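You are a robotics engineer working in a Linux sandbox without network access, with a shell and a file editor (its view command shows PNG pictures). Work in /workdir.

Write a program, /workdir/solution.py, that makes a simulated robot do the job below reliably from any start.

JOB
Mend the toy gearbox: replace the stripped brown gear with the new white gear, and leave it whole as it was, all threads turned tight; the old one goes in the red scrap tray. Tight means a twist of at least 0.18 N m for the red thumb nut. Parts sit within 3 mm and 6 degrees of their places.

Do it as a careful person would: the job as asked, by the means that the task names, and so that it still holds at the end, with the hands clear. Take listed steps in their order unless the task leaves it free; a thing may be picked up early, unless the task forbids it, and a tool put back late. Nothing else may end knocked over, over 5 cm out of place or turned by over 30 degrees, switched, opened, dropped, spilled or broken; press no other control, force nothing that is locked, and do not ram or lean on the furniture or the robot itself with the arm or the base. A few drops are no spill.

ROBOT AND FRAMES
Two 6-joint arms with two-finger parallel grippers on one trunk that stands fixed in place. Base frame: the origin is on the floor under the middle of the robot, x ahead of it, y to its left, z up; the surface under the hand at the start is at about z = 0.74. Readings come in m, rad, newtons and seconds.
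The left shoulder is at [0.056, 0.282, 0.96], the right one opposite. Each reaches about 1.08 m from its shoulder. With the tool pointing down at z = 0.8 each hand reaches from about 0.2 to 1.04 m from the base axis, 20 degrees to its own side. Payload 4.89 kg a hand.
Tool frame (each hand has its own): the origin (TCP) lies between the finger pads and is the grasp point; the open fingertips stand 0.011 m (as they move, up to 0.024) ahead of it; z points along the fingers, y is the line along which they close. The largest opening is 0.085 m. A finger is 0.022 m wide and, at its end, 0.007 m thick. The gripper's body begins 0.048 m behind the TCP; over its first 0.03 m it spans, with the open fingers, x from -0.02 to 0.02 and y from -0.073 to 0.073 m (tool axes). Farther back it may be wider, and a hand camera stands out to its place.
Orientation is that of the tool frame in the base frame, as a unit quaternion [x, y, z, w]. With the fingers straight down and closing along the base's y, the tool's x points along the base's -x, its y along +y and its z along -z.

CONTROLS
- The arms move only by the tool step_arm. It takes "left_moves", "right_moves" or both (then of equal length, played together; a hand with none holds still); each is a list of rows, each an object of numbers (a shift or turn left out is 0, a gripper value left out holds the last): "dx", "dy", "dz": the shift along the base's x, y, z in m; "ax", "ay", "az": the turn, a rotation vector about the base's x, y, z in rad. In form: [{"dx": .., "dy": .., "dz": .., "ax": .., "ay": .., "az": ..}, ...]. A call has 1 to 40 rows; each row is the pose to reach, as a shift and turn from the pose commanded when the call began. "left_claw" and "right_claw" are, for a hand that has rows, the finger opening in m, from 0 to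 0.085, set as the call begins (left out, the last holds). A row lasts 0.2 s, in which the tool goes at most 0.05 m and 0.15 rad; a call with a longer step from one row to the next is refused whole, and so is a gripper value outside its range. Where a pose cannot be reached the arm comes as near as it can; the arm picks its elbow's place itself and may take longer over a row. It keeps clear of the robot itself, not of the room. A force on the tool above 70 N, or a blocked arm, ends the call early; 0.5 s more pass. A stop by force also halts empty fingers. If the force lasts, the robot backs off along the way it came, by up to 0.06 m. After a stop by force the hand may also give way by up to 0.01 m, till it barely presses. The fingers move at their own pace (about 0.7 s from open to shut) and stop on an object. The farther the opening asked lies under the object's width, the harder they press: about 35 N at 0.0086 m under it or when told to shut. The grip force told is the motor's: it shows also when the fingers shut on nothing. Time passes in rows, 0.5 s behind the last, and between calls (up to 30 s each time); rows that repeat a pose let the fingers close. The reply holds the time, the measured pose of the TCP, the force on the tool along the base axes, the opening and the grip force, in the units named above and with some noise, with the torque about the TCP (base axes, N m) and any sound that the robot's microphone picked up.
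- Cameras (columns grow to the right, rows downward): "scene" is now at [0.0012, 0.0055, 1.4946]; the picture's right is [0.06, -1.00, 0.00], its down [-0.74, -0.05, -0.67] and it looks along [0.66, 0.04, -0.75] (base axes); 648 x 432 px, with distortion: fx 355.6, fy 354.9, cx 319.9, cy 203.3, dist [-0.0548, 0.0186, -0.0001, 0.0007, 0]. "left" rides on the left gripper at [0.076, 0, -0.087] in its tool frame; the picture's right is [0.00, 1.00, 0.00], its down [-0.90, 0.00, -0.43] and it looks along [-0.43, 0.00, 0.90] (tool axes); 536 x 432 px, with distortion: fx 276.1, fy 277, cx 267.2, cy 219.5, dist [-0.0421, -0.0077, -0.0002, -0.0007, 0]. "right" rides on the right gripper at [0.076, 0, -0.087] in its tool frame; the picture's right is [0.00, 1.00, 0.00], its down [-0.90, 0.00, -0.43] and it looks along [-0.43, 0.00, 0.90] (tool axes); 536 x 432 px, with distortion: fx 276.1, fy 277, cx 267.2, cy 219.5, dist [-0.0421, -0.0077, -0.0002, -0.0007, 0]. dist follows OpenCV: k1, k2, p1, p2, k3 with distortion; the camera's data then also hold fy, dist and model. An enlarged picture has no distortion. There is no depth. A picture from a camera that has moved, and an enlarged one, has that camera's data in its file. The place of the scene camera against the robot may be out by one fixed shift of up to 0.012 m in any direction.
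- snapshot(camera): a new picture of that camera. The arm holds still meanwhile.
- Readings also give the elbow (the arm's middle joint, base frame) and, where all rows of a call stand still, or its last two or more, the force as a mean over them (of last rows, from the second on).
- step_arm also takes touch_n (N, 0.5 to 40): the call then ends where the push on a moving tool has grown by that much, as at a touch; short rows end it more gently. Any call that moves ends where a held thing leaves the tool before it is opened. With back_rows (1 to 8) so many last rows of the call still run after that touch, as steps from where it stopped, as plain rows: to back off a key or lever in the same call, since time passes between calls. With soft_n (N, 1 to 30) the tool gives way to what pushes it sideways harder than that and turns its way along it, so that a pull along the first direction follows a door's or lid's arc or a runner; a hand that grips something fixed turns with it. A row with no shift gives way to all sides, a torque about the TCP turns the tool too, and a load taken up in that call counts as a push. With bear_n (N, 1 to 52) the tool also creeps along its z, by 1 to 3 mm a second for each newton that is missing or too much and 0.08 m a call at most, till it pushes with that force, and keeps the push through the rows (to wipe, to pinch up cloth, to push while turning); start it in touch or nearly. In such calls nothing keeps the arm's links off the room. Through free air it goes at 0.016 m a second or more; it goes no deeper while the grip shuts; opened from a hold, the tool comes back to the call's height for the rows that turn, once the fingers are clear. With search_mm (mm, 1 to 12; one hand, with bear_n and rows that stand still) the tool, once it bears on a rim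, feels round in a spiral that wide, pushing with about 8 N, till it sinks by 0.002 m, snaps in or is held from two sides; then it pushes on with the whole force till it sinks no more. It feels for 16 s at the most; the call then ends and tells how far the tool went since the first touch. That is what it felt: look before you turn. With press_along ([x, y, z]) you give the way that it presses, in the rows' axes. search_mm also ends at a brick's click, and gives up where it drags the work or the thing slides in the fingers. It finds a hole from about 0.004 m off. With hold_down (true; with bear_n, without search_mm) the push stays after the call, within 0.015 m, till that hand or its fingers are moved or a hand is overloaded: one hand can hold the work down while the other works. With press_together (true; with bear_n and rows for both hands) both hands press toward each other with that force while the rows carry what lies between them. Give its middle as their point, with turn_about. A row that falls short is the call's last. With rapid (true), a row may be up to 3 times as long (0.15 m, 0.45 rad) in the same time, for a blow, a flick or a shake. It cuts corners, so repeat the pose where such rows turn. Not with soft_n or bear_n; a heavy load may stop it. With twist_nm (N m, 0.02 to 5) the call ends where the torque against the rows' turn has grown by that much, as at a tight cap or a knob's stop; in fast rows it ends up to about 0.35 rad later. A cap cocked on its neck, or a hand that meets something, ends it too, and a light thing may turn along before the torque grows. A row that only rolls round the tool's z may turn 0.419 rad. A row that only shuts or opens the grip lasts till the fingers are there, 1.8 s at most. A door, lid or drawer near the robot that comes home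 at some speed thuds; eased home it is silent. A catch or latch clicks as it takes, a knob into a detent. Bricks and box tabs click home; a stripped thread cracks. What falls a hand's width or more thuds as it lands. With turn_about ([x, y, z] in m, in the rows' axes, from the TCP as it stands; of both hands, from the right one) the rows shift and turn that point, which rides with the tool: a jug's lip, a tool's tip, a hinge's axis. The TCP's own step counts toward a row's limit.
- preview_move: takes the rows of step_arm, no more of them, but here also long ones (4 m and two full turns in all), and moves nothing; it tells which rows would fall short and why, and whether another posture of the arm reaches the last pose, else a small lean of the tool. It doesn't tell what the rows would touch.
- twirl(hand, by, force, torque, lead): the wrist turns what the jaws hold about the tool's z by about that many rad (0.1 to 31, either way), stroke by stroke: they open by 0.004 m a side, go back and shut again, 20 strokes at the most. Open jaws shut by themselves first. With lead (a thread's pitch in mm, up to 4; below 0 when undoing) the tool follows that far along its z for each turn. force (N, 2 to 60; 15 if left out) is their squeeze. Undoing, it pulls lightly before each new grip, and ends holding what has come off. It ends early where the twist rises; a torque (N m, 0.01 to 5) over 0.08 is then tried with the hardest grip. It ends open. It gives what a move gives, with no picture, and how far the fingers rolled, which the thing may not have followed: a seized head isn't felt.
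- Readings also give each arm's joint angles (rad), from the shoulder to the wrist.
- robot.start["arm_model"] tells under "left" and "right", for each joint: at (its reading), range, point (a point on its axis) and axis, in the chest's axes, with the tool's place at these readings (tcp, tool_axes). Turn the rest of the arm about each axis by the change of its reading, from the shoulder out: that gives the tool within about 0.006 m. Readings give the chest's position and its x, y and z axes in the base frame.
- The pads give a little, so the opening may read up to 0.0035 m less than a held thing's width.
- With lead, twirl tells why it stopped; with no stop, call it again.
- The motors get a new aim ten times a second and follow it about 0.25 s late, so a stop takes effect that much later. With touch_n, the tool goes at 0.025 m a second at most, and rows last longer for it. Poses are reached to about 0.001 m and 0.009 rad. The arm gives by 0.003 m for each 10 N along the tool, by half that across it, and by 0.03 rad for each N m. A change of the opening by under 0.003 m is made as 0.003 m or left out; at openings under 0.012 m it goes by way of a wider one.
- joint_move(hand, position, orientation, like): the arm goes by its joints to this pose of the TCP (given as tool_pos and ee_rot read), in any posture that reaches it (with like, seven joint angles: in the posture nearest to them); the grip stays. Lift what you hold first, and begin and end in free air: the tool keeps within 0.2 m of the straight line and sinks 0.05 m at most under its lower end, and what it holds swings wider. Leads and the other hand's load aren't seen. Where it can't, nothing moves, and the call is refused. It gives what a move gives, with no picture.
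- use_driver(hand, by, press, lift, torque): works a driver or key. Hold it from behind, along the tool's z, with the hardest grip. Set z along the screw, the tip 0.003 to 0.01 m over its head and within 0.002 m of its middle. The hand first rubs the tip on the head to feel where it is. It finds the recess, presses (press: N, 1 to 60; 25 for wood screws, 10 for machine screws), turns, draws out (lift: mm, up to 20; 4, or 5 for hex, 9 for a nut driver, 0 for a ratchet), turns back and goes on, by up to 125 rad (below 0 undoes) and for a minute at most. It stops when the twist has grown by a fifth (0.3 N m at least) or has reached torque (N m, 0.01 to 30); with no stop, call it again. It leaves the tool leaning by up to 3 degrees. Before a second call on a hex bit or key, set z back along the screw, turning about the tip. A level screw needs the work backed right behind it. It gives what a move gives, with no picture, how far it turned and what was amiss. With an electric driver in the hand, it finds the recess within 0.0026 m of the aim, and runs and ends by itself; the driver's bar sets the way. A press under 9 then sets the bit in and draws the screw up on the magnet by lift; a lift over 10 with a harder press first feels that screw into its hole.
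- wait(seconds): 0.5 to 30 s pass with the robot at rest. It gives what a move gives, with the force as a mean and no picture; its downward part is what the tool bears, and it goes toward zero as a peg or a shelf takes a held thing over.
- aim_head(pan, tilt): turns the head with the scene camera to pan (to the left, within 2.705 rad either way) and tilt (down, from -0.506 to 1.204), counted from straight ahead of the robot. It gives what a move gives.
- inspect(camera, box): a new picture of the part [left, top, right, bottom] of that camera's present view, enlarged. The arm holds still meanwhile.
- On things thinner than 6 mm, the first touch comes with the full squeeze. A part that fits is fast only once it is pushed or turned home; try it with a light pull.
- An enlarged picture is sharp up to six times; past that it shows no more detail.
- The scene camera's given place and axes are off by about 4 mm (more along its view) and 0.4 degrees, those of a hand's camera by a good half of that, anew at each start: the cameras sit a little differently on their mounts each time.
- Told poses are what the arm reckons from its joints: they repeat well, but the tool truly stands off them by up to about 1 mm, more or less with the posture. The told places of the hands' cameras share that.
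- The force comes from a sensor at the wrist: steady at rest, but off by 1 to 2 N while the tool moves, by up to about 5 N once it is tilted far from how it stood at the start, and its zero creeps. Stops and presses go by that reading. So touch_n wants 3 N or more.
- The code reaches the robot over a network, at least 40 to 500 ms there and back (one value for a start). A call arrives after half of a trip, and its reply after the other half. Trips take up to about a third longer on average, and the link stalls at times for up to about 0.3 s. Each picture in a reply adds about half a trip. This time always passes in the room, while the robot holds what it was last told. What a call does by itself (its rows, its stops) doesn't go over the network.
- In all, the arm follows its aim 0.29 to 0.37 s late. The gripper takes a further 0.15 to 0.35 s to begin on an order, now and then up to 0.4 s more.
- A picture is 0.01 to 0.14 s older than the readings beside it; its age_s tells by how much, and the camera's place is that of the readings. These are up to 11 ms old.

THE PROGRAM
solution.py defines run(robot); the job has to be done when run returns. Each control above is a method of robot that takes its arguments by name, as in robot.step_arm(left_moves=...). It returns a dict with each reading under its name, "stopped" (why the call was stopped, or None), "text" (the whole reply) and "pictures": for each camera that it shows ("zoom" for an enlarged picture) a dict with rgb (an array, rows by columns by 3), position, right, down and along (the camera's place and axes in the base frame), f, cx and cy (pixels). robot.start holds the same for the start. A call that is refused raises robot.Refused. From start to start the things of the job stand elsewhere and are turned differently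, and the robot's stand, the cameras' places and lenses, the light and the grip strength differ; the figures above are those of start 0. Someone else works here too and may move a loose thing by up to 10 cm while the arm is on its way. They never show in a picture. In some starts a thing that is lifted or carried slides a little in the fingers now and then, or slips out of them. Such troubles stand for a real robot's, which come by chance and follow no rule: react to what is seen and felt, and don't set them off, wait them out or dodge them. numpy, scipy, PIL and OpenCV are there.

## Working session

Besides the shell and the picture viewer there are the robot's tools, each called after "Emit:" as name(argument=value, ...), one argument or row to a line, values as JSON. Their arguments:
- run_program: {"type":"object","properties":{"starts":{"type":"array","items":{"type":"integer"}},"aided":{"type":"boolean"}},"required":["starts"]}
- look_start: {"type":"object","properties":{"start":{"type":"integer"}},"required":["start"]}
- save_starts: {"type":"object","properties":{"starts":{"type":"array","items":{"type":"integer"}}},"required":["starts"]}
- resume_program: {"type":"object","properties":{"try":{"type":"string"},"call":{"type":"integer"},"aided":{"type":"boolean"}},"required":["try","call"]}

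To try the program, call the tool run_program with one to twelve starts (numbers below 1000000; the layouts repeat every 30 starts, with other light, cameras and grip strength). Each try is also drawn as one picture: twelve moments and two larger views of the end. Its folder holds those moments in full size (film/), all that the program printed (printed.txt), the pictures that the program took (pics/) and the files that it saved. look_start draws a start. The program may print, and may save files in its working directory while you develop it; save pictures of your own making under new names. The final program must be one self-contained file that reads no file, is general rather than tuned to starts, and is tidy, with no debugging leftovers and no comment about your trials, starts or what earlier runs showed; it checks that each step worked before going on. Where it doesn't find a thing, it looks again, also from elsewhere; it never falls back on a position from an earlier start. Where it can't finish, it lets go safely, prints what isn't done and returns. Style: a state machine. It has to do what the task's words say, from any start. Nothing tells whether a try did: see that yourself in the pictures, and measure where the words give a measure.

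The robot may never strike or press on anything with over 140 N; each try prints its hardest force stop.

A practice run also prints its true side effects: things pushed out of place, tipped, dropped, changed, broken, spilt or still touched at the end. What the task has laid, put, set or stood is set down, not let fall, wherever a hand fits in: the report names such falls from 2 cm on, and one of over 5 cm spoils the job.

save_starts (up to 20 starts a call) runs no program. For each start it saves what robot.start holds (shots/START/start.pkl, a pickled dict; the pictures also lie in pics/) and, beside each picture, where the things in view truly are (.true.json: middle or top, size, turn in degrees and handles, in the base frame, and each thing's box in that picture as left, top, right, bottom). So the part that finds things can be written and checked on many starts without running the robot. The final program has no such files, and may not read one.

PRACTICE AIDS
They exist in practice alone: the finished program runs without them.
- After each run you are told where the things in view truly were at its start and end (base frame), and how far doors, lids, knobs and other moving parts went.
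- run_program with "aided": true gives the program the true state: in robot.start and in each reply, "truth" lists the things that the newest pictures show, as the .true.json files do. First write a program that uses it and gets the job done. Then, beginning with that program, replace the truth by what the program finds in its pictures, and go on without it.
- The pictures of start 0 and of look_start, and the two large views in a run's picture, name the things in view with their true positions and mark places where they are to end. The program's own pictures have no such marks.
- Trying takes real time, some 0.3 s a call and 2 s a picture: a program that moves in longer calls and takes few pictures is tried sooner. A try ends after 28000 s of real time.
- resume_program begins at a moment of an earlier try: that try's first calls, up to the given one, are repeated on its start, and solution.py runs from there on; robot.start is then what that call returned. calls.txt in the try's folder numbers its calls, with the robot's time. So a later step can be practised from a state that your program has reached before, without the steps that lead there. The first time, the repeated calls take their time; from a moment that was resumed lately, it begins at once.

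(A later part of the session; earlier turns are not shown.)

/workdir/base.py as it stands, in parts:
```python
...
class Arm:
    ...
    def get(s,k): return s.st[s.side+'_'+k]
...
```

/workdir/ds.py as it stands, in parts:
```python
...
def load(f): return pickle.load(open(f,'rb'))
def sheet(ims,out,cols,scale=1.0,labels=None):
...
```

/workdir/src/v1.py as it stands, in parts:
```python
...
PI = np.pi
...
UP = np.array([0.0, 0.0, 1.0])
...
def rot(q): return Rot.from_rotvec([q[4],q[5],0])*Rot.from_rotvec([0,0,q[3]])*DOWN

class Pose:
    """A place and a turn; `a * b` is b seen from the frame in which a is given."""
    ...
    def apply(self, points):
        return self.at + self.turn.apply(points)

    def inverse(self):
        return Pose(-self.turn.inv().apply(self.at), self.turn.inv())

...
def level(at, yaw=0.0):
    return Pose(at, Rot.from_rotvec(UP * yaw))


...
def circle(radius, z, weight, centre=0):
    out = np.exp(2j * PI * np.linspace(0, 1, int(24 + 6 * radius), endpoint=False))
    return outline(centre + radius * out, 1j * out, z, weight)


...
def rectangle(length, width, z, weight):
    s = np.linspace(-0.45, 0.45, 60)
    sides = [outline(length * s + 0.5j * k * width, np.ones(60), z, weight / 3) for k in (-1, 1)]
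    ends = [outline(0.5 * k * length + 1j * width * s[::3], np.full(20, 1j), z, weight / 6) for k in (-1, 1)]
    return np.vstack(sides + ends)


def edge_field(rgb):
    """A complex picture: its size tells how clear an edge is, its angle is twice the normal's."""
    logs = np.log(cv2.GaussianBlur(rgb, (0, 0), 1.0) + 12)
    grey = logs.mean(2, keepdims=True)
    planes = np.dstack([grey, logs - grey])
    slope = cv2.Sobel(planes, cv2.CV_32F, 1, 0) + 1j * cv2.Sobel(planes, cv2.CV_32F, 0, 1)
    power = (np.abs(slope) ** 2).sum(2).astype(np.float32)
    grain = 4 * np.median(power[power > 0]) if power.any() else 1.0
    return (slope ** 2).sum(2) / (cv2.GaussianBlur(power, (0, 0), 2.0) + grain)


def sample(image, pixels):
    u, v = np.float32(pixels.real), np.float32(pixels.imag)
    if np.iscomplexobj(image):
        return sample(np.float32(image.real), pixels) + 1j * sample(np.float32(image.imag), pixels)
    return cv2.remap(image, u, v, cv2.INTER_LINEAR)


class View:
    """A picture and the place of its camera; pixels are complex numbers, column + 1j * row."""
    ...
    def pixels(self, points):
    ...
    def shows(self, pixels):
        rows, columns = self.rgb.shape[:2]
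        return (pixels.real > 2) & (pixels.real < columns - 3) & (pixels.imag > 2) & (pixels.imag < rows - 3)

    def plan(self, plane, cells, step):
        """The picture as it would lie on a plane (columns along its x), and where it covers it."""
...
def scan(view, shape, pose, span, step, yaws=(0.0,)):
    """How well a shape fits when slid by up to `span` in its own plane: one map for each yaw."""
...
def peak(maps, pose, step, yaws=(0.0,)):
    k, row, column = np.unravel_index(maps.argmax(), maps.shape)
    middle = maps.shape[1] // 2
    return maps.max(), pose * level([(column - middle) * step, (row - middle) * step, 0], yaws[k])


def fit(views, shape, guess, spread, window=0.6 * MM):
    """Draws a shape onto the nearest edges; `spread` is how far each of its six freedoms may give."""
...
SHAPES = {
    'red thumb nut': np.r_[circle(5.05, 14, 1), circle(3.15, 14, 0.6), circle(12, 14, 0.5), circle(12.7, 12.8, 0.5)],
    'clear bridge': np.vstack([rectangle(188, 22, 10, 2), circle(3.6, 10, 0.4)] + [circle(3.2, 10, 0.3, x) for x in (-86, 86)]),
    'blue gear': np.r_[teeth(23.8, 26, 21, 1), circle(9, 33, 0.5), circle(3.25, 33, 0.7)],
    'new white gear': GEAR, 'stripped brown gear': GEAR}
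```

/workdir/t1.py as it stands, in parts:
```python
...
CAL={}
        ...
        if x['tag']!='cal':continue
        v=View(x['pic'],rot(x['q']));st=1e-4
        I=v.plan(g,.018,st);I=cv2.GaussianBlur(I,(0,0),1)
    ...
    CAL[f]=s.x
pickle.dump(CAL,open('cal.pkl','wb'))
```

```bash
cd /workdir; cat > t8.py <<'E'
import sys,time;sys.path.insert(0,'src')
from v1 import *; from ds import *
np.set_printoptions(precision=2,suppress=True,linewidth=160)
for s in (28,7):
    d=pickle.load(open(f'shots/{s}/start.pkl','rb'))
    def cam(p): return Pose(p['position'],Rot.from_matrix(np.array([p['right'],p['down'],p['along']]).T))
    mount=Pose(d['right_tool_pos'],Rot.from_quat(d['right_ee_rot'])).inverse()*cam(d['pictures']['right'])
    print(mount.at*1e3,mount.turn.as_matrix().T.ravel()*1e3)
    m=load(f'runs/016_start{s}/meta.pkl')
    for x in m[:14]+m[52:64]:
        t=cam(x['pic'])*mount.inverse()
        print(x['tag'][:12].ljust(12),(t.at-x['q'][:3])*1e3,np.degrees((t.turn*rot(x['q']).inv()).as_rotvec()),x['pic'].get('age_s'),round(x['pic']['f']),round(x['pic']['cx']))
E
python3 t8.py; grep -n twirl runs/016_start{3,25}/log.txt | cut -c1-250
```

```text
[ 75.   -0.6 -87.1] [  -0.43 1000.     -0.42 -903.26   -0.57 -429.08 -429.08    0.19  903.26]
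first        [ 0.02 -0.06 -0.18] [ 0.12 -0.01  0.02] 0.016 276 267
cal          [-0.38  0.1  -0.08] [-0.01 -0.02  0.01] 0.029 1660 266
calwide      [-0.37  0.1   0.03] [-0.   -0.02  0.01] 0.041 276 267
cal          [-0.21 -0.82 -0.15] [0.12 0.02 0.04] 0.021 1660 272
calwide      [-0.21 -0.82 -0.15] [0.12 0.02 0.05] 0.046 276 267
cal          [-0.03 -1.01  0.06] [ 0.12 -0.01  0.02] 0.036 1624 778
cal          [ 0.02 -1.39 -0.02] [0.14 0.01 0.03] 0.016 1444 269
cal          [-0.06  0.04  0.12] [ 0.02 -0.09  0.04] 0.029 1440 269
cal          [-0.36  0.07  0.12] [0.03 0.02 0.05] 0.018 1597 -306
cal          [ 1.14 -0.05 -0.08] [-0.09  0.07  0.04] 0.031 1633 -194
cal          [1.16 0.17 0.1 ] [-0.07  0.07  0.05] 0.041 1660 266
calwide      [1.07 0.17 0.1 ] [-0.07  0.06  0.06] 0.033 276 267
cal          [0.95 0.06 0.11] [-0.08  0.06  0.05] 0.047 1440 269
map          [-0.16 -0.02  0.09] [ 0.04  0.01 -0.06] 0.037 276 267
close blue g [1.06 0.12 0.1 ] [-0.09  0.05 -0.07] 0.046 1188 269
grip blue ge [0.97 0.14 0.09] [-0.08  0.05 -0.05] 0.023 946 267
lift blue ge [ 0.87  0.23 -0.41] [-0.08  0.05 -0.06] 0.03 946 267
over blue ge [ 1.15 -0.13  0.06] [-0.05  0.05 -0.07] 0.046 946 267
above blue g [1.17 0.32 0.2 ] [-0.09  0.05 -0.05] 0.023 946 267
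seated blue  [ 1.07  0.12 -0.2 ] [-0.09  0.06 -0.05] 0.039 946 267
post clear b [0.96 0.27 0.16] [ 0.03  0.08 -0.05] 0.041 1458 272
post clear b [0.96 0.27 0.16] [ 0.03  0.08 -0.05] 0.02 658 268
find clear b [1.16 0.18 0.25] [-0.05  0.16 -0.06] 0.041 276 267
findz clear  [1.13 0.26 0.26] [-0.06  0.18 -0.06] 0.033 565 267
close clear  [0.85 0.04 0.17] [ 0.02  0.05 -0.04] 0.028 448 267
grip clear b [1.08 0.02 0.08] [-0.07  0.14 -0.07] 0.028 305 267
[ 76.2   -0.35 -86.7 ] [  -0.96 1000.     -2.72 -903.7    -2.04 -428.15 -428.16    2.05  903.7 ]
first        [ 0.28 -0.02  0.58] [ 0.   -0.1  -0.02] 0.033 276 267
cal          [-0.1   0.03  0.4 ] [ 0.02 -0.    0.  ] 0.033 1660 266
calwide      [-0.1   0.03  0.5 ] [ 0.02 -0.    0.  ] 0.034 276 267
cal          [-0.79  0.58  0.71] [0.3  0.01 0.09] 0.029 1660 266
calwide      [-0.79  0.58  0.81] [0.3  0.01 0.09] 0.04 276 267
cal          [-0.73  1.07  0.51] [ 0.3  -0.01  0.07] 0.034 1626 773
cal          [-0.83  0.29  0.72] [ 0.31 -0.15  0.11] 0.024 1440 263
cal          [0.16 0.24 0.34] [0.01 0.01 0.03] 0.04 1440 263
cal          [-0.24  0.16  0.14] [0.   0.01 0.04] 0.04 1613 -315
cal          [-0.8  -0.67 -0.56] [-0.02  0.28  0.14] 0.025 1630 -200
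cal          [-0.8  -0.98  0.14] [-0.02  0.27  0.14] 0.026 1641 269
calwide      [-0.79 -0.87  0.24] [-0.02  0.27  0.14] 0.037 276 267
cal          [-0.48 -0.55  0.42] [-0.    0.27  0.15] 0.037 1440 264
map          [0.3  0.17 0.2 ] [ 0.04 -0.    0.09] 0.055 276 267
close blue g [-0.5  -0.74  0.75] [0.03 0.23 0.05] 0.053 1179 266
grip blue ge [-0.72 -0.73  0.14] [0.04 0.34 0.06] 0.037 946 267
lift blue ge [-0.58 -0.76  0.36] [0.03 0.37 0.05] 0.025 946 267
over blue ge [-0.3  -1.06  0.56] [0.03 0.38 0.04] 0.028 946 267
above blue g [-0.45 -0.46  0.17] [0.02 0.36 0.05] 0.051 946 267
seated blue  [-0.59 -0.78  0.19] [0.01 0.38 0.04] 0.038 946 267
post clear b [-0.27 -1.01  0.43] [0.04 0.24 0.06] 0.033 1473 264
post clear b [-0.28 -1.01  0.53] [0.04 0.25 0.06] 0.034 658 266
find clear b [-0.36 -0.59  0.72] [0.05 0.22 0.05] 0.036 276 267
findz clear  [-0.38 -0.51  0.63] [0.05 0.24 0.05] 0.047 565 265
close clear  [-0.78 -0.44  0.25] [0.03 0.27 0.03] 0.028 448 265
grip clear b [-0.58 -0.65  0.36] [0.03 0.26 0.02] 0.042 305 267
runs/016_start3/log.txt:20:   twirl {'by': -15, 'force': 15, 'lead': -1.0} 130.9 [ 0.7213 -0.1303  0.8256  0.8557 -0.0023 -0.0142] None -14.992 0.0389 0.0
runs/016_start3/log.txt:21:   twirl {'by': -15, 'force': 15, 'lead': -1.0} 204.9 [ 0.7212 -0.1297  0.8298  2.9492 -0.001  -0.01  ] None -14.661 0.0389 0.0
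runs/016_start3/log.txt:22:   twirl {'by': -15, 'force': 15, 'lead': -1.0} 254.3 [ 0.7215 -0.1292  0.8373  2.9472  0.0036 -0.0044] it has come off its thread and is still held -9.425 0.0261 34.7
runs/016_start3/log.txt:164:   twirl {'by': 15, 'force': 15, 'lead': 1.0, 'torque': 0.26} 546.2 [ 0.7222 -0.1294  0.8259 -0.8539 -0.0108  0.0005] None 14.992 0.0389 0.0
runs/016_start3/log.txt:165:   twirl {'by': 15, 'force': 15, 'lead': 1.0, 'torque': 0.26} 612.8 [ 0.7219 -0.1291  0.8261 -0.1402 -0.0241 -0.0003] None 14.992 0.0389 0.1
runs/016_start3/log.txt:166:   twirl {'by': 15, 'force': 15, 'lead': 1.0, 'torque': 0.26} 655.3 [ 0.7212 -0.1284  0.8261 -1.0284 -0.0273  0.0085] the twist at the wrist rose to the torque asked for 7.627 0.0391 0.0
runs/016_start25/log.txt:20:   twirl {'by': -15, 'force': 15, 'lead': -1.0} 121.1 [ 0.772  -0.1309  0.8298  0.8513  0.0127  0.0058] None -14.992 0.0388 0.2
runs/016_start25/log.txt:21:   twirl {'by': -15, 'force': 15, 'lead': -1.0} 192.6 [ 0.7716 -0.1301  0.8377 -0.4599  0.0141 -0.0012] the grip shut on nothing -9.023 0.0 29.0
```

```bash
cd /workdir; python3 - <<'E'
s=open('t1.py').read()
s=s.replace("v=View(x['pic'],rot(x['q']));","R_=rot(x['q']);pp=dict(x['pic']);pp['position']=x['q'][:3]+R_.apply([.076,0,-.087]);pp['right'],pp['down'],pp['along']=R_.apply([[0,1,0],[-.9035,0,-.4286],[-.4286,0,.9035]]);v=View(pp,R_);").replace("pickle.dump(CAL,open('cal.pkl','wb'))","")
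open('t1b.py','w').write(s)
E
python3 t1b.py
cat > t9.py <<'E'
import sys,time;sys.path.insert(0,'src')
from v1 import *; from ds import *
np.set_printoptions(precision=2,suppress=True,linewidth=160)
def cam(p): return Pose(p['position'],Rot.from_matrix(np.array([p['right'],p['down'],p['along']]).T))
mount=Pose([.076,0,-.087],Rot.from_matrix(np.array([[0,1,0],[-.9035,0,-.4286],[-.4286,0,.9035]]).T))
for f in RUNS:
    m=load(f);D={}
    for x in m:
        t=cam(x['pic'])*mount.inverse();q=x['q']
        if abs(q[4:]).max()<.03:D.setdefault(int(round(q[3]/PI*2)),[]).append(np.r_[(t.at-q[:3])*1e3,np.degrees((t.turn*rot(q).inv()).as_rotvec())])
    print(f[5:16],*[f'{k}: {np.mean(D[k],0)}' for k in (-1,0,1)],'sd',np.std(D[-1],0)[:3])
E
python3 t9.py
```

```text
014_start1 right 8 dt [-2.22  1.9  -1.67] dr [ 0.19 -0.28  0.21] P-g [-0.21  0.14] rms 0.074 max 0.166 r 4.95
016_start2 right 8 dt [0.92 1.78 0.63] dr [ 0.08 -0.12 -0.04] P-g [-0.02  0.23] rms 0.044 max 0.091 r 5.01
016_start3 right 8 dt [-2.2   0.58  2.2 ] dr [-0.33 -0.18 -0.1 ] P-g [-0.21  0.34] rms 0.096 max 0.195 r 5.07
016_start4 right 8 dt [-4.95  0.56  4.66] dr [-0.08 -0.26 -0.3 ] P-g [-0.02  0.2 ] rms 0.112 max 0.227 r 5.16
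014_start5 right 7 dt [0.38 0.76 3.07] dr [-0.24 -0.31  0.06] P-g [0.59 0.93] rms 0.070 max 0.118 r 5.07
016_start6 right 8 dt [-3.83  0.06 -0.42] dr [-0.16  0.03 -0.09] P-g [0.27 0.11] rms 0.112 max 0.178 r 5.01
016_start7 right 8 dt [-4.28 -2.96  6.91] dr [ 0.4   0.15 -0.2 ] P-g [-0.14  0.67] rms 0.114 max 0.302 r 5.30
016_start8 right 8 dt [-1.19 -0.42  1.52] dr [ 0.21 -0.07  0.23] P-g [-0.36  0.21] rms 0.125 max 0.286 r 5.08
016_start9 right 8 dt [ 4.15 -1.16 -0.59] dr [ 0.08 -0.04  0.01] P-g [ 0.48 -0.13] rms 0.046 max 0.104 r 5.00
016_start11 right 8 dt [-1.54 -1.54  4.63] dr [-0.16 -0.05 -0.08] P-g [-0.05 -0.01] rms 0.121 max 0.230 r 5.18
016_start14 right 8 dt [ 0.86  2.31 -1.52] dr [ 0.1  -0.29 -0.1 ] P-g [0.08 0.65] rms 0.070 max 0.179 r 4.95
016_start19 right 8 dt [ 0.88 -1.24 -5.74] dr [-0.07  0.04  0.18] P-g [-0.08 -0.37] rms 0.111 max 0.203 r 4.80
016_start25 right 8 dt [-0.67  1.28  1.71] dr [-0.1   0.23 -0.26] P-g [-0.21 -0.18] rms 0.093 max 0.188 r 5.10
016_start28 right 8 dt [ 2.27  0.1  -3.28] dr [-0.07 -0.32 -0.22] P-g [-0.03 -0.25] rms 0.094 max 0.186 r 4.85
014_start1/ -1: [ 0.67 -0.35  0.08 -0.05 -0.01  0.06] 0: [ 1.11  0.22  0.17  0.05 -0.11  0.07] 1: [0.53 0.52 0.26 0.17 0.01 0.09] sd [0.17 0.16 0.18]
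016_start2/ -1: [-0.62 -0.59  0.11 -0.06  0.03  0.13] 0: [-0.2   0.16  0.13  0.01 -0.11  0.05] 1: [-0.79  0.5   0.23  0.13 -0.    0.02] sd [0.09 0.11 0.17]
016_start3/ -1: [-0.48 -1.12  0.19 -0.16  0.17  0.01] 0: [ 0.   -0.76 -0.03 -0.06  0.05 -0.06] 1: [-0.56 -0.06  0.04  0.09  0.17 -0.02] sd [0.14 0.2  0.19]
016_start4/ -1: [ 0.39  0.06  0.25 -0.14  0.01 -0.  ] 0: [ 0.69  0.38  0.2  -0.04 -0.08 -0.02] 1: [ 0.28  0.76  0.19  0.06  0.06 -0.05] sd [0.2  0.18 0.18]
014_start5/ -1: [-0.75 -0.37  0.1  -0.09  0.03 -0.04] 0: [-0.23  0.    0.15  0.01 -0.08 -0.09] 1: [-0.65  0.57  0.3   0.16  0.03 -0.11] sd [0.16 0.17 0.22]
016_start6/ -1: [ 0.54 -0.57  0.13 -0.13  0.05  0.11] 0: [ 0.82  0.01  0.09 -0.03 -0.04  0.08] 1: [ 0.14  0.23 -0.02  0.1   0.03  0.06] sd [0.15 0.16 0.16]
016_start7/ -1: [-0.66 -0.41 -0.07  0.04  0.14 -0.01] 0: [-0.19  0.04 -0.01  0.16  0.01 -0.01] 1: [-0.6   0.39  0.35  0.28  0.12  0.03] sd [0.19 0.21 0.29]
016_start8/ -1: [ 0.69 -0.11  0.14 -0.05 -0.05 -0.  ] 0: [ 1.23  0.38  0.11  0.01 -0.13 -0.01] 1: [ 0.71  1.02  0.19  0.18 -0.05  0.01] sd [0.21 0.15 0.35]
016_start9/ -1: [ 0.56  0.08  0.22 -0.14  0.04  0.04] 0: [ 0.77  0.63  0.07 -0.02 -0.08  0.04] 1: [ 0.34  1.1   0.08  0.07 -0.   -0.02] sd [0.1  0.12 0.13]
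016_start11 -1: [ 0.61 -0.13  0.14 -0.14  0.   -0.03] 0: [ 1.2   0.29  0.18 -0.04 -0.08 -0.03] 1: [ 0.79  0.61  0.24  0.04  0.03 -0.08] sd [0.19 0.13 0.21]
016_start14 -1: [ 0.53  0.32  0.09 -0.04  0.03  0.01] 0: [ 0.97  0.58  0.11  0.08 -0.07  0.01] 1: [ 0.41  1.1   0.22  0.2  -0.08  0.07] sd [0.17 0.17 0.17]
016_start19 -1: [-0.37 -0.2   0.24 -0.16 -0.02  0.09] 0: [-0.05  0.36  0.32 -0.05 -0.15  0.04] 1: [-0.44  0.88  0.09  0.05 -0.   -0.03] sd [0.16 0.15 0.18]
016_start25 -1: [-0.31  0.12  0.03 -0.05  0.01  0.01] 0: [ 0.11  0.53  0.24  0.07 -0.09 -0.02] 1: [-0.44  0.88  0.4   0.16  0.05  0.02] sd [0.1  0.14 0.2 ]
016_start28 -1: [ 0.41 -0.95  0.15 -0.1   0.06 -0.07] 0: [ 0.84 -0.59  0.16  0.06 -0.04 -0.04] 1: [0.49 0.03 0.08 0.15 0.03 0.01] sd [0.19 0.16 0.2 ]
```

```bash
cd /workdir; cat > t10.py <<'E'
import sys,time;sys.path.insert(0,'src')
from v1 import *; from ds import *
np.set_printoptions(precision=2,suppress=True,linewidth=160)
CAL=pickle.load(open('cal.pkl','rb'));ims=[];lab=[]
for f in RUNS:
    m=load(f);cal=CAL[f]
    for x in m:
        if x['tag'] not in ('post new white gear','post blue gear','post clear bridge','post red thumb nut'):continue
        v=View(x['pic'],rot(x['q']),cal[:6]);pin='white' in x['tag']
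        c=np.r_[cal[6:8],.776 if pin else .807]+[0,.0335*pin,0]
        sh=circle(2,0,1);p=level(c);st=1.5e-4
        mp=scan(v,sh,p,.003,st);s0,p0=peak(mp,p,st);s1,p1=fit([v],sh,p0,[.001,.001,0,0,0,0],3e-4)
        pk=np.sort(mp[mp==ndimage.maximum_filter(mp,7)])[::-1]
        I,_=v.plan(p1,100,6e-5);I=np.ascontiguousarray(np.clip(I*255/np.percentile(I,99.5),0,255).astype(np.uint8))
        for a in np.arange(0,6.3,.4): cv2.circle(I,(int(100+33.3*np.cos(a)),int(100+33.3*np.sin(a))),1,(255,0,0))
        ims.append(I);lab.append('%.2f %.2f %.2f %s'%(s0,pk[1],s1,((p1.at-c)*1e3)[:2]))
sheet(ims,'my/g1.png',8,1,lab)
E
python3 t10.py
```

```text
(no output)
```

View /workdir/my/g1.png

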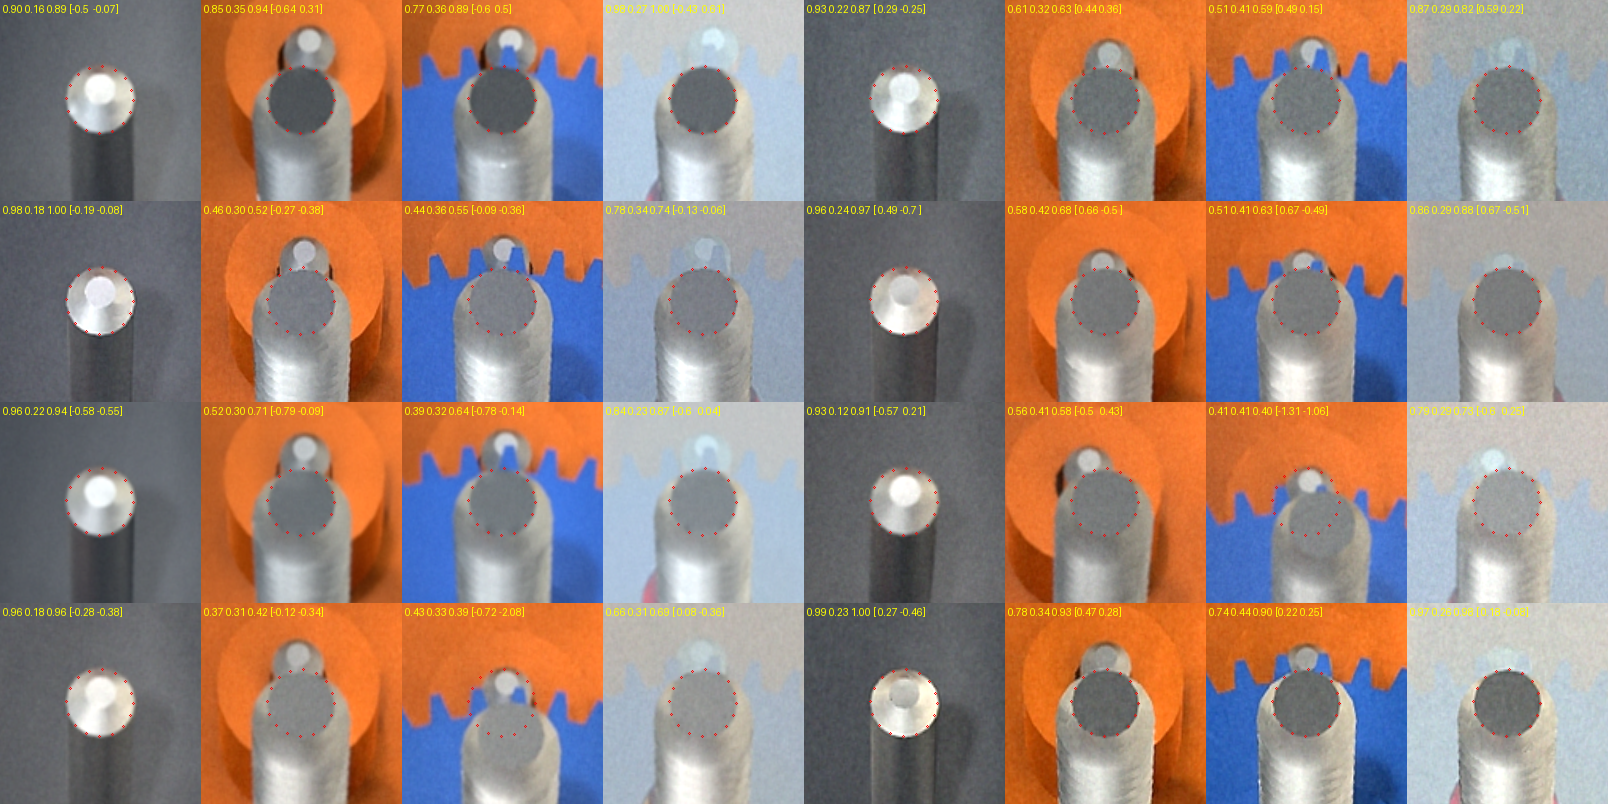

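```bash
cd /workdir; cat > t11.py <<'E'
import sys,time;sys.path.insert(0,'src')
from v1 import *; from ds import *
import collections
np.set_printoptions(precision=2,suppress=True,linewidth=160)
d=pickle.load(open('shots/0/start.pkl','rb'));am=d['arm_model']['right'];print(am.keys() if isinstance(am,dict) else type(am));print([j['range'] for j in am['joints']] if 'joints' in am else am)
CAL=pickle.load(open('cal.pkl','rb'));S=collections.defaultdict(list)
def white(rgb):
    px=rgb.reshape(-1,3);g=px.mean(1);ok=(g>np.percentile(g,50))&(np.ptp(px,axis=1)<.35*g)
    return np.median(px[ok],0)
def chroma(rgb,w):
    c=rgb/w;return c@np.exp(2j*PI*np.arange(3)/3)/(c.sum(-1)+.15),c.mean(-1)
for f in RUNS:
    m=load(f);cal=CAL[f];W=[]
    for x in m:
        if x['tag'].split()[0] not in('map','find','tray','first'):continue
        v=View(x['pic'],rot(x['q']),cal[:6]);w=white(v.rgb);W.append(w)
        rgb=cv2.GaussianBlur(v.rgb,(0,0),.7)
        for n,r,h in (('red thumb nut',.009,0),('red scrap tray',.025,-.02),('blue gear',.018,-.012),('stripped brown gear',.016,-.015),('new white gear',.014,-.015),('clear bridge',.005,0),('plate',0,0),('green gear',.009,-.012),('orange gear',.015,-.007)):
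            t=x['truth'].get(n if n!='plate' else 'gearbox case')
            if not t: continue
            a=np.exp(2j*PI*np.arange(12)/12)*r;P=np.c_[t['centre'][0]+a.real,t['centre'][1]+a.imag,np.full(12,t['foot_top_z'][1]+h)]
            if n=='plate':P[:,0]-=.038;P[:,1]+=np.linspace(-.06,.06,12);P[:,2]=.746
            elif n in('blue gear','stripped brown gear','clear bridge') and t['foot_top_z'][0]>.747 or n in('green gear','orange gear') and not x['tag'].endswith('gear'):continue
            px=v.pixels(P)
            if not v.shows(px).all() or px.imag.max()>250:continue
            c,l=chroma(np.median(sample(rgb,px[None])[0],0),w);S[n].append([np.degrees(np.angle(c)),abs(c),l])
    W=np.array(W);print(f[5:16],W.mean(0),np.ptp(W/W[:,1:2],axis=0),np.ptp(W[:,1]))
for n,v in S.items(): print(n.ljust(20),len(v),*np.percentile(v,[2,10,50,90,98],axis=0).T)
E
python3 t11.py
```

```text
dict_keys(['at', 'range', 'point', 'axis', 'slides', 'tcp', 'tool_axes'])
{'at': [0.21049, 0.07645, 0.0, 1.76784, 1.84429, 1.57097, 0.21136], 'range': [[-2.96706, 2.96706], [-1.65806, 1.95477], [0.0, 0.0], [0.03491, 2.86234], [-1.15192, 4.76475], [-2.96706, 2.96706], [-3.05433, 3.05433]], 'point': [[0.06, -0.42, 0.0], [0.0312, -0.285, 0.0], [0.0312, -0.285, 0.0], [0.0903, -0.4064, 0.4238], [0.4594, -0.3275, 0.3178], [0.4329, -0.2033, 0.3178], [0.5307, -0.1825, 0.2178]], 'axis': [[0.0, 0.0, 1.0], [-0.2089, 0.9779, 0.0], [0.0, 0.0, 0.0], [-0.2089, 0.9779, 0.0], [0.2089, -0.9779, 0.0], [-0.9779, -0.2089, 0.0001], [-0.0001, -0.0003, -1.0]], 'slides': [False, False, False, False, False, False, False], 'tcp': [0.5307, -0.1825, 0.0758], 'tool_axes': [[-1.0, 0.001, 0.0001], [0.001, 1.0, -0.0003], [-0.0001, -0.0003, -1.0]]}
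014_start1/ [129.89 128.   117.89] [0.01 0.   0.01] 27.0
016_start2/ [115.25 116.   111.75] [0.01 0.   0.  ] 19.0
016_start3/ [113.89 114.   105.33] [0.01 0.   0.01] 28.0
016_start4/ [127.56 124.78 118.44] [0.01 0.   0.02] 16.0
014_start5/ [123.56 118.44 107.22] [0.01 0.   0.02] 23.0
016_start6/ [113.8 113.5 106.4] [0.01 0.   0.02] 18.0
016_start7/ [124.44 119.89 108.67] [0.01 0.   0.02] 20.0
016_start8/ [164.4 166.  150.6] [0.01 0.   0.01] 24.0
016_start9/ [135.25 131.25 118.5 ] [0.   0.   0.01] 14.0
016_start11 [139.5  142.5  133.75] [0.   0.   0.02] 16.0
016_start14 [135.25 133.25 124.  ] [0.   0.   0.01] 11.0
016_start19 [137.89 131.89 119.67] [0.01 0.   0.02] 24.0
016_start25 [152.25 152.25 141.75] [0.   0.   0.01] 28.0
016_start28 [128.44 123.11 109.67] [0.02 0.   0.03] 43.0
red thumb nut        69 [-0.13  0.58  1.74  3.71  6.42] [0.23 0.27 0.37 0.4  0.41] [0.28 0.32 0.46 0.59 0.69]
red scrap tray       53 [-3.99 -1.62 -0.23  1.45  2.15] [0.17 0.2  0.3  0.39 0.41] [0.3  0.38 0.52 0.67 0.72]
plate                84 [44.18 44.78 45.64 46.61 47.46] [0.25 0.27 0.3  0.32 0.34] [0.43 0.48 0.7  0.8  0.87]
new white gear       61 [-163.25 -148.37 -136.13  -62.51  158.08] [0.   0.   0.01 0.04 0.06] [0.6  0.71 0.93 1.16 1.25]
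clear bridge         25 [-158.18 -155.75 -152.31 -149.14 -148.27] [0.03 0.03 0.03 0.04 0.04] [0.73 0.74 0.82 0.89 0.89]
green gear           15 [136.64 137.14 138.1  139.38 140.41] [0.12 0.12 0.22 0.25 0.25] [0.38 0.4  0.41 0.5  0.5 ]
orange gear          14 [17.32 17.54 21.86 22.43 23.23] [0.25 0.26 0.37 0.39 0.39] [0.62 0.69 0.73 0.8  0.83]
blue gear            16 [-139.26 -138.81 -136.85 -134.79 -134.28] [0.21 0.22 0.3  0.35 0.36] [0.37 0.39 0.63 0.69 0.71]
stripped brown gear  4 [34.79 35.03 35.96 36.94 37.19] [0.13 0.13 0.14 0.15 0.15] [0.5  0.52 0.58 0.58 0.58]
```

```bash
cd /workdir; cat >> src/v1.py <<'E'

def table_white(rgb):
    pixels = rgb.reshape(-1, 3)
    grey = pixels.mean(1)
    return np.median(pixels[(grey >= np.median(grey)) & (np.ptp(pixels, axis=1) <= 0.4 * grey)], axis=0)

def painted(rgb, white, colour):
    hue, play, palest, deepest = colour
    mix = cv2.GaussianBlur(rgb, (0, 0), 0.8) / white
    tint = mix @ np.exp(2j * PI * np.arange(3) / 3) / (mix.sum(-1) + 0.15)
    off = np.degrees(np.abs(np.angle(tint * np.exp(-1j * np.radians(hue)))))
    return np.float32((off <= play) & (np.abs(tint) >= palest) & (np.abs(tint) <= deepest) & (mix.mean(-1) > 0.12))
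RED,YELLOW,BROWN,GREEN,BLUE,CLEAR,GREY=(0,11,.11,1),(46,7,.17,1),(36,7,.07,.21),(138,18,.08,1),(-137,14,.11,1),(-152,25,.016,.08),(0,180,0,.05)
SHAPES['red scrap tray']=np.r_[rectangle(100,85,24,1),rectangle(94,79,24,.5)]
SHAPES['plate']=np.vstack([rectangle(222,88,6,2)]+[circle(3,7,.15,x+1j*y) for x in (-105,105) for y in (-37,37)])
E
cat > t12.py <<'E'
import sys,time;sys.path.insert(0,'src')
from v1 import *; from ds import *
import collections
np.set_printoptions(precision=2,suppress=True,linewidth=160)
CAL=pickle.load(open('cal.pkl','rb'));S=collections.defaultdict(list)
COL={'red thumb nut':(RED,.014,.012),'clear bridge':(CLEAR,.01,.011),'blue gear':(BLUE,.021,.024),'new white gear':(GREY,.007,.02),'stripped brown gear':(BROWN,.007,.02),'red scrap tray':(RED,.02,.04)}
for f in RUNS:
    m=load(f);cal=CAL[f]
    for x in [x for x in m if x['tag']=='map'][-1:]+[x for x in m if x['tag'] in('find new white gear',)]:
        v=View(x['pic'],rot(x['q']),cal[:6]);w=table_white(v.rgb);g=x['truth']['gearbox case']['centre']
        for n,(col,h,r) in COL.items():
            t=x['truth'].get(n)
            if not t or t['foot_top_z'][0]>.746:continue
            c=np.array(t['centre']);px=v.pixels(c)
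            if not v.shows(px) or px.imag>270 or px.imag<25 or abs(px.real-268)>235:continue
            st=.0012 if r<.03 and 'bridge' not in n else .002;p=level([g[0]-.03,g[1],.74]);sh=SHAPES[n];sh=sh[sh[:,6]>0]
            yaws=np.arange(0,PI,.05) if 'bridge' in n else np.arange(0,PI,.1) if 'tray' in n else (0,)
            t0=time.time()
            E=scan(v,sh,p,.33,st,yaws).max(0);k=E.shape[0]//2
            I,ok=v.plan(p*Pose(UP*h),k,st);C=cv2.GaussianBlur(painted(I,w,col)*ok,(0,0),r/2/st)
            M=(np.maximum(E,0)+.15)*(C+.2)
            pk=np.argwhere(M==ndimage.maximum_filter(M,int(.03/st)));pk=pk[np.argsort(-M[tuple(pk.T)])][:30]
            d=np.linalg.norm(p.at[:2]+(pk[:,::-1]-k)*st-c[:2],axis=1);i=int(np.argmax(d<.012)) if d.min()<.012 else -1
            S[n].append('%d:%.2f/%.2f(%.0f)'%(i,M[tuple(pk[i])],M[tuple(pk[1 if i==0 else 0])],d[i]*1e3))
for n,v in S.items(): print(n,*v)
E
time python3 t12.py
cat > t13.py <<'E'
import sys,time,json;sys.path.insert(0,'src')
from v1 import *; from ds import *
np.set_printoptions(precision=2,suppress=True,linewidth=160)
for s in range(30):
    d=pickle.load(open(f'shots/{s}/start.pkl','rb'));v=View(d['pictures']['scene']);w=table_white(v.rgb)
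    g=[t for t in json.load(open(f'shots/{s}/pics/000_scene.true.json'))['things'] if t['name']=='gearbox case'][0]['centre']
    st=.004;p=level([.7,0,.746]);k=150
    def seen(col,z,sig):
        I,ok=v.plan(level([.7,0,z]),k,st);return cv2.GaussianBlur(painted(I,w,(col[0],col[1]+6,col[2]*.7,col[3]))*ok,(0,0),sig/st)
    M=seen(YELLOW,.746,.04)*seen(BLUE,.773,.015)*seen(RED,.805,.008)
    pk=np.argwhere(M==ndimage.maximum_filter(M,15));pk=pk[np.argsort(-M[tuple(pk.T)])][:2]
    print(s,w,'%.4f %.4f'%tuple(M[tuple(pk.T)]),((p.at[:2]+(pk[:,::-1]-k)*st-g[:2])*1e3).round().ravel(),end=' | ' if s%2==0 else '\n')
E
python3 t13.py
```

```text
red scrap tray 0:1.11/0.19(4) 0:1.13/0.19(4) 0:1.21/0.22(4) 0:1.19/0.30(3) 0:1.23/0.24(3) -1:0.11/0.37(283) 0:1.22/0.22(4) 0:1.20/0.24(4) 0:1.26/0.60(1) 0:1.18/0.18(2) 0:1.15/0.23(1) 0:1.20/0.20(4) 0:1.28/0.22(2) 0:1.21/0.19(5)
red thumb nut 0:0.74/0.50(1) 0:0.72/0.71(2) 0:0.74/0.51(2) 0:0.71/0.14(1) 0:0.75/0.42(1) 0:0.70/0.16(2) 0:0.71/0.43(1)
clear bridge 0:0.90/0.61(2) 0:0.69/0.57(4) 0:0.84/0.47(2) 0:0.75/0.60(1) 0:0.46/0.42(1) 0:0.89/0.65(0) 0:0.75/0.63(2)
new white gear 0:1.11/0.48(0) 0:1.03/0.45(1) 0:1.07/0.59(2) 0:1.18/0.49(2) 0:1.11/0.49(1) 0:1.08/0.48(1) 0:1.10/0.48(0) 0:1.14/0.50(1) 0:1.03/0.57(4) 0:1.01/0.53(2) 0:1.05/0.53(1) 0:1.04/0.46(1) 0:1.16/0.50(1) 0:1.14/0.52(1) 0:1.11/0.47(2) 0:0.98/0.53(1)
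blue gear 0:1.11/0.31(2) 0:1.08/0.26(1) 0:1.10/0.22(0) 0:1.20/0.32(2) 0:1.11/0.13(1) 0:1.03/0.19(1)
0 [103. 105. 107.] 0.1624 0.0171 [ 14.   0. 234.  -8.] | 1 [105. 108. 110.] 0.1488 0.0160 [-10.   2. 254. 122.]
2 [114. 104. 100.] 0.1639 0.0060 [-12.  16. 212.  56.] | 3 [78. 78. 74.] 0.1703 0.0185 [ -2.   6. 234. 114.]
4 [113. 116. 115.] 0.1403 0.0116 [-16.  10. 244.  46.] | 5 [95. 97. 95.] 0.2097 0.0050 [  4.   6. 272. 134.]
6 [57. 57. 56.] 0.1657 0.0245 [-14.  -2. 226.  18.] | 7 [87. 87. 82.] 0.2158 0.0225 [ 10.  10. 154.  26.]
8 [90. 89. 83.] 0.1835 0.0106 [  0.   4. 200. 100.] | 9 [92. 95. 94.] 0.1683 0.0156 [  2.   6. 206.   2.]
10 [ 94.  99. 104.] 0.1662 0.0069 [ -4.  14. 204. 114.] | 11 [ 99. 102.  98.] 0.2050 0.0102 [  0.   6. 196.   6.]
12 [ 94. 101. 103.] 0.1491 0.0103 [-12.   6. 236. 110.] | 13 [98. 91. 86.] 0.1816 0.0131 [  0.   2. 192.  62.]
14 [ 99. 100.  99.] 0.1596 0.0109 [ 10.  -6. 270.  34.] | 15 [90. 93. 92.] 0.1479 0.0154 [ -8.   0. 236.  36.]
16 [107. 111. 114.] 0.1542 0.0070 [-16.  -2. 188.  62.] | 17 [116. 123. 126.] 0.1835 0.0142 [-10.  -4. 226.  72.]
18 [95. 99. 99.] 0.1680 0.0136 [ -4.   8. 124.  92.] | 19 [90. 95. 93.] 0.1913 0.0120 [ -4.  18. 276. 138.]
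20 [112. 119. 128.] 0.1390 0.0109 [-16.   6. 212.  66.] | 21 [87. 93. 91.] 0.1658 0.0116 [ -6.   2. 278. 130.]
22 [103. 106. 108.] 0.1590 0.0193 [  6.  10. 198.  18.] | 23 [102. 112. 119.] 0.1671 0.0130 [ -4.  -4. 192.  96.]
24 [95. 96. 96.] 0.1769 0.0208 [  8. -10. 272. 106.] | 25 [110. 119. 122.] 0.1791 0.0174 [ 16.   6. 288. 134.]
26 [122. 126. 130.] 0.1518 0.0070 [ -2.   6. 174.  94.] | 27 [109. 109. 109.] 0.1432 0.0099 [ -4.   8. 204.  36.]
28 [96. 97. 92.] 0.1487 0.0119 [-12. -10. 132.  -2.] | 29 [ 93.  97. 100.] 0.1752 0.0016 [-10.  -8. 238. 108.]
real	0m12.269s
user	0m11.983s
sys	0m0.633s
```

```bash
cd /workdir; cat > src/a_head.py <<'E'
"""Mends the toy gearbox with one arm, guided by its hand camera and by touch.

The nut, the bridge and the blue gear are laid aside, the brown gear goes into the scrap tray,
and the white gear and the other parts go on in turn. Things are found by matching their known
outlines with the edges in the pictures. Every step ends with a look at its result, and a step
that went wrong is taken up again from what is then seen.
"""
from dataclasses import dataclass
from functools import cached_property

import cv2
import numpy as np
from scipy import ndimage
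from scipy.optimize import least_squares
from scipy.signal import fftconvolve
from scipy.spatial.transform import Rotation as Rot

PI = np.pi
MM = 1e-3
UP = np.array([0.0, 0.0, 1.0])
DOWN = Rot.from_quat([0, 1, 0, 0])


class Setback(Exception):
    """A step did not work, and may be tried again."""


class GiveUp(Exception):
    """The job cannot be finished."""


# ---------------------------------------------------------------------------------- geometry

class Pose:
    """A place and a turn; `a * b` is the pose b, given in the frame a, in the outer frame."""

    def __init__(self, at, turn=Rot.identity()):
        self.at, self.turn = np.array(at, float), turn

    def __mul__(self, other):
        return Pose(self.apply(other.at), self.turn * other.turn)

    def apply(self, points):
        return self.at + self.turn.apply(points)

    def inverse(self):
        return Pose(-self.turn.inv().apply(self.at), self.turn.inv())

    def nudged(self, shift, twist=(0, 0, 0)):
        return Pose(self.at + shift, Rot.from_rotvec(twist) * self.turn)

    def swung(self, pivot, twist):
        turn = Rot.from_rotvec(twist)
        return Pose(pivot + turn.apply(self.at - pivot), turn * self.turn)

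    @property
    def axis(self):
        return self.turn.apply(UP)

    @property
    def tilt(self):
        return np.arccos(np.clip(self.axis[2], -1, 1))

    @property
    def yaw(self):
        x = self.turn.apply([1, 0, 0])
        return np.arctan2(x[1], x[0])


def level(at, yaw=0.0):
    return Pose(at, Rot.from_rotvec(UP * yaw))


def nearest(angle, to, period=2 * PI):
    return to + (angle - to + period / 2) % period - period / 2


def shortest_turn(start, end):
    """The rotation vector that takes one direction to another."""
    cross = np.cross(start, end)
    sine = np.linalg.norm(cross)
    return np.arctan2(sine, np.dot(start, end)) * (cross / sine if sine > 1e-9 else np.array([1.0, 0, 0]))


# ---------------------------------------------------------------------------------- the things

def outline(points, tangents, z, weight, exact=True):
    """Edge points (given in mm) as rows of x, y, z, tangent x, tangent y, weight, exactness."""
    n = len(points)
    return np.c_[points.real * MM, points.imag * MM, np.full(n, z * MM),
                 tangents.real, tangents.imag, np.full(n, weight / n), np.full(n, exact)]


def circle(radius, z, weight, centre=0):
    out = np.exp(2j * PI * np.linspace(0, 1, int(24 + 6 * radius), endpoint=False))
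    return outline(centre + radius * out, 1j * out, z, weight)


def teeth(root, tip, z, weight):
    """A toothed rim, however it is turned: its root and tip circles, and flanks between them."""
    out = np.exp(2j * PI * np.linspace(0, 1, int(12 * tip), endpoint=False))
    radii = np.resize([0.7 * root + 0.3 * tip, 0.3 * root + 0.7 * tip], len(out))
    return np.r_[circle(root, z, weight), circle(tip, z, 0.6 * weight),
                 outline(radii * out, out, z, weight, exact=False)]


def rails(length, width, z, weight, way=1):
    """Two parallel edges, along x or (way=1j) along y."""
    along = np.linspace(-0.45, 0.45, int(4 + length / 3)) * length
    points = np.r_[along - 0.5j * width, along + 0.5j * width]
    return outline(way * points, np.full(len(points), way), z, weight)


def rectangle(length, width, z, weight):
    return np.r_[rails(length, width, z, weight * 2 / 3), rails(width, length, z, weight / 3, way=1j)]


# Colours: hue and its play in degrees, least and most saturation.
RED = (0, 11, 0.11, 1)
BROWN = (36, 8, 0.07, 0.21)
YELLOW = (46, 10, 0.15, 1)
GREEN = (138, 18, 0.08, 1)
BLUE = (-137, 16, 0.1, 1)
CLEAR = (-152, 25, 0.016, 0.08)
GREY = (0, 180, 0, 0.05)


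@dataclass(eq=False)
class Thing:
    name: str
    shape: np.ndarray      # its edges as seen from above, from the middle of its foot
    colour: tuple
    sure: float            # the match from which on it counts as seen
    radius: float          # its footprint is all within `radius` of a line `stretch` to each side
    height: float
    stretch: float = 0.0
    width: float = 0.0     # between the fingers
    tips: float = 0.0      # of the fingers, above its foot
    seat: tuple = ()       # its foot in the gearbox's frame
    post: float = 0.0      # the top of what it goes on


# The gearbox's frame lies on the table under the stud, with x from the motor to the green gear.
STUD_TOP, PIN_TOP, PIN_X, THREAD_START = 0.067, 0.037, -0.0335, 0.0625
PLATE = np.vstack([rectangle(222, 88, 6, 2)]
                  + [circle(3, 7, 0.15, x + 1j * y) for x in (-105, 105) for y in (-37, 37)])
POSTS = np.r_[circle(2, 67, 1), rails(2, 6, 65, 0.3), circle(2, 36, 0.8, PIN_X / MM)]
STEP_GEAR = np.r_[teeth(19.8, 22, 7, 1), teeth(6.8, 9, 22, 0.5), circle(2.25, 22, 0.7)]

NUT = Thing('red thumb nut',
            np.r_[circle(5.05, 14, 1), circle(3.15, 14, 0.6), circle(12, 14, 0.5), circle(12.7, 12.8, 0.5)],
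            RED, sure=0.6, radius=0.013, height=0.014, width=0.026, tips=0.0025,
            seat=(0, 0, 0.056), post=STUD_TOP)
BRIDGE = Thing('clear bridge',
               np.vstack([rectangle(188, 22, 10, 2), circle(3.6, 10, 0.4)]
                         + [circle(3.2, 10, 0.3, x) for x in (-86, 86)]),
               CLEAR, sure=0.42, radius=0.012, height=0.010, stretch=0.085, width=0.022, tips=0.002,
               seat=(0, 0, 0.046), post=STUD_TOP)
BLUE_GEAR = Thing('blue gear', np.r_[teeth(23.8, 26, 21, 1), circle(9, 33, 0.5), circle(3.25, 33, 0.7)],
                  BLUE, sure=0.25, radius=0.026, height=0.033, width=0.018, tips=0.0225,
                  seat=(0, 0, 0.012), post=STUD_TOP)
OLD_GEAR = Thing('stripped brown gear', STEP_GEAR, BROWN, sure=0.16, radius=0.022, height=0.022,
                 width=0.016, tips=0.0095, seat=(PIN_X, 0, 0.012), post=PIN_TOP)
NEW_GEAR = Thing('new white gear', STEP_GEAR, GREY, sure=0.22, radius=0.022, height=0.022,
                 width=0.016, tips=0.0095, seat=(PIN_X, 0, 0.012), post=PIN_TOP)
TRAY = Thing('red scrap tray', np.r_[rectangle(100, 85, 24, 1), rectangle(94, 79, 24, 0.5)],
             RED, sure=0.3, radius=0.052, height=0.024, stretch=0.012)
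GEARBOX = Thing('gearbox', PLATE, YELLOW, sure=0.35, radius=0.046, height=0.07, stretch=0.08)
TRAY_FLOOR = 0.004

ASIDE, SCRAP, MOUNT = 'laid aside', 'put in the scrap tray', 'mounted'
STEPS = [(NUT, ASIDE), (BRIDGE, ASIDE), (BLUE_GEAR, ASIDE), (OLD_GEAR, SCRAP),
         (NEW_GEAR, MOUNT), (BLUE_GEAR, MOUNT), (BRIDGE, MOUNT), (NUT, MOUNT)]


def gap(thing, pose, points):
    """How far points lie outside a thing's footprint."""
    offset = np.asarray(points)[..., :2] - pose.apply(UP * thing.height / 2)[:2]
    way = np.array([np.cos(pose.yaw), np.sin(pose.yaw)])
    along = np.clip(offset @ way, -thing.stretch, thing.stretch)
    return np.linalg.norm(offset - along[..., None] * way, axis=-1) - thing.radius


def spine(thing, pose):
    return pose.apply(np.outer(np.linspace(-1, 1, 13), [thing.stretch, 0, 0]))


E
cat > src/b_vision.py <<'E'
# ---------------------------------------------------------------------------------- seeing

def edge_field(rgb):
    """A complex picture: its size tells how clear an edge is, its angle is twice the normal's."""
    logs = np.log(cv2.GaussianBlur(rgb, (0, 0), 1.0) + 12)
    grey = logs.mean(2, keepdims=True)
    planes = np.dstack([grey, logs - grey])
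    slope = cv2.Sobel(planes, cv2.CV_32F, 1, 0) + 1j * cv2.Sobel(planes, cv2.CV_32F, 0, 1)
    power = np.float32((np.abs(slope) ** 2).sum(2))
    grain = 4 * np.median(power) + 1e-3
    return (slope ** 2).sum(2) / (cv2.GaussianBlur(power, (0, 0), 2.0) + grain)


def sample(image, pixels):
    if np.iscomplexobj(image):
        return sample(np.float32(image.real), pixels) + 1j * sample(np.float32(image.imag), pixels)
    return cv2.remap(image, np.float32(pixels.real), np.float32(pixels.imag), cv2.INTER_LINEAR,
                     borderMode=cv2.BORDER_REPLICATE)


def grey_of(rgb):
    """The colour in which a picture shows pale grey things such as the table."""
    pixels = rgb.reshape(-1, 3)
    grey = pixels.mean(1)
    pale = pixels[(grey >= np.median(grey)) & (np.ptp(pixels, axis=1) <= 0.4 * grey)]
    return np.median(pale if len(pale) else pixels, axis=0) + 1e-3


def painted(rgb, grey, colour):
    """Where a picture shows a colour."""
    hue, play, palest, deepest = colour
    mix = cv2.GaussianBlur(rgb, (0, 0), 0.8) / grey
    tint = mix @ np.exp(2j * PI * np.arange(3) / 3) / (mix.sum(-1) + 0.15)
    off = np.degrees(np.abs(np.angle(tint * np.exp(-1j * np.radians(hue)))))
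    return (off <= play) & (np.abs(tint) >= palest) & (np.abs(tint) <= deepest) & (mix.mean(-1) > 0.1)


def camera_pose(picture):
    axes = np.array([picture['right'], picture['down'], picture['along']])
    return Pose(picture['position'], Rot.from_matrix(axes.T))


class View:
    """A picture and the pose of its camera. Pixels are complex numbers: column + 1j * row."""

    def __init__(self, picture, camera):
        self.picture, self.camera = picture, camera
        self.rgb = np.float32(picture['rgb'])

    @cached_property
    def edges(self):
        return edge_field(self.rgb)

    def pixels(self, points):
        lens = self.picture
        local = (points - self.camera.at) @ self.camera.turn.as_matrix()
        depth = np.maximum(local[..., 2], MM)
        x, y = local[..., 0] / depth, local[..., 1] / depth
        if lens.get('dist') is not None:
            k1, k2, p1, p2, k3 = lens['dist']
            r = np.minimum(x * x + y * y, 2.0)
            gain = 1 + r * (k1 + r * (k2 + r * k3))
            x, y = (x * gain + 2 * p1 * x * y + p2 * (r + 2 * x * x),
                    y * gain + 2 * p2 * x * y + p1 * (r + 2 * y * y))
        return lens['cx'] + lens['f'] * x + 1j * (lens['cy'] + lens.get('fy', lens['f']) * y)

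    def pixel_size(self, point):
        return max((point - self.camera.at) @ self.camera.axis, 0.02) / self.picture['f']

    def shows(self, pixels):
        rows, columns = self.rgb.shape[:2]
        return ((pixels.real > 2) & (pixels.real < columns - 3)
                & (pixels.imag > 2) & (pixels.imag < rows - 3))

    def plan(self, plane, cells, step):
        """The picture laid onto a plane (columns along its x), and where it covers the plane."""
        line = np.arange(-cells, cells + 1) * step
        x, y = plane.turn.apply([[1, 0, 0], [0, 1, 0]])
        pixels = self.pixels(plane.at + line[None, :, None] * x + line[:, None, None] * y)
        blur = max(0.4 * step / self.pixel_size(plane.at), 0.3)
        return sample(cv2.GaussianBlur(self.rgb, (0, 0), blur), pixels), self.shows(pixels)

    def share(self, plane, cells, step, grey, colour, blur):
        """A plan of how much of a colour lies round each place."""
        image, covered = self.plan(plane, cells, step)
        return cv2.GaussianBlur(np.float32(painted(image, grey, colour) & covered), (0, 0), blur / step)

    def trace(self, shape, pose):
        """The pixels of a shape's edge points, and the normals there."""
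        points = pose.apply(shape[:, :3])
        tangents = pose.turn.apply(np.c_[shape[:, 3:5], np.zeros(len(shape))])
        pixels = self.pixels(points)
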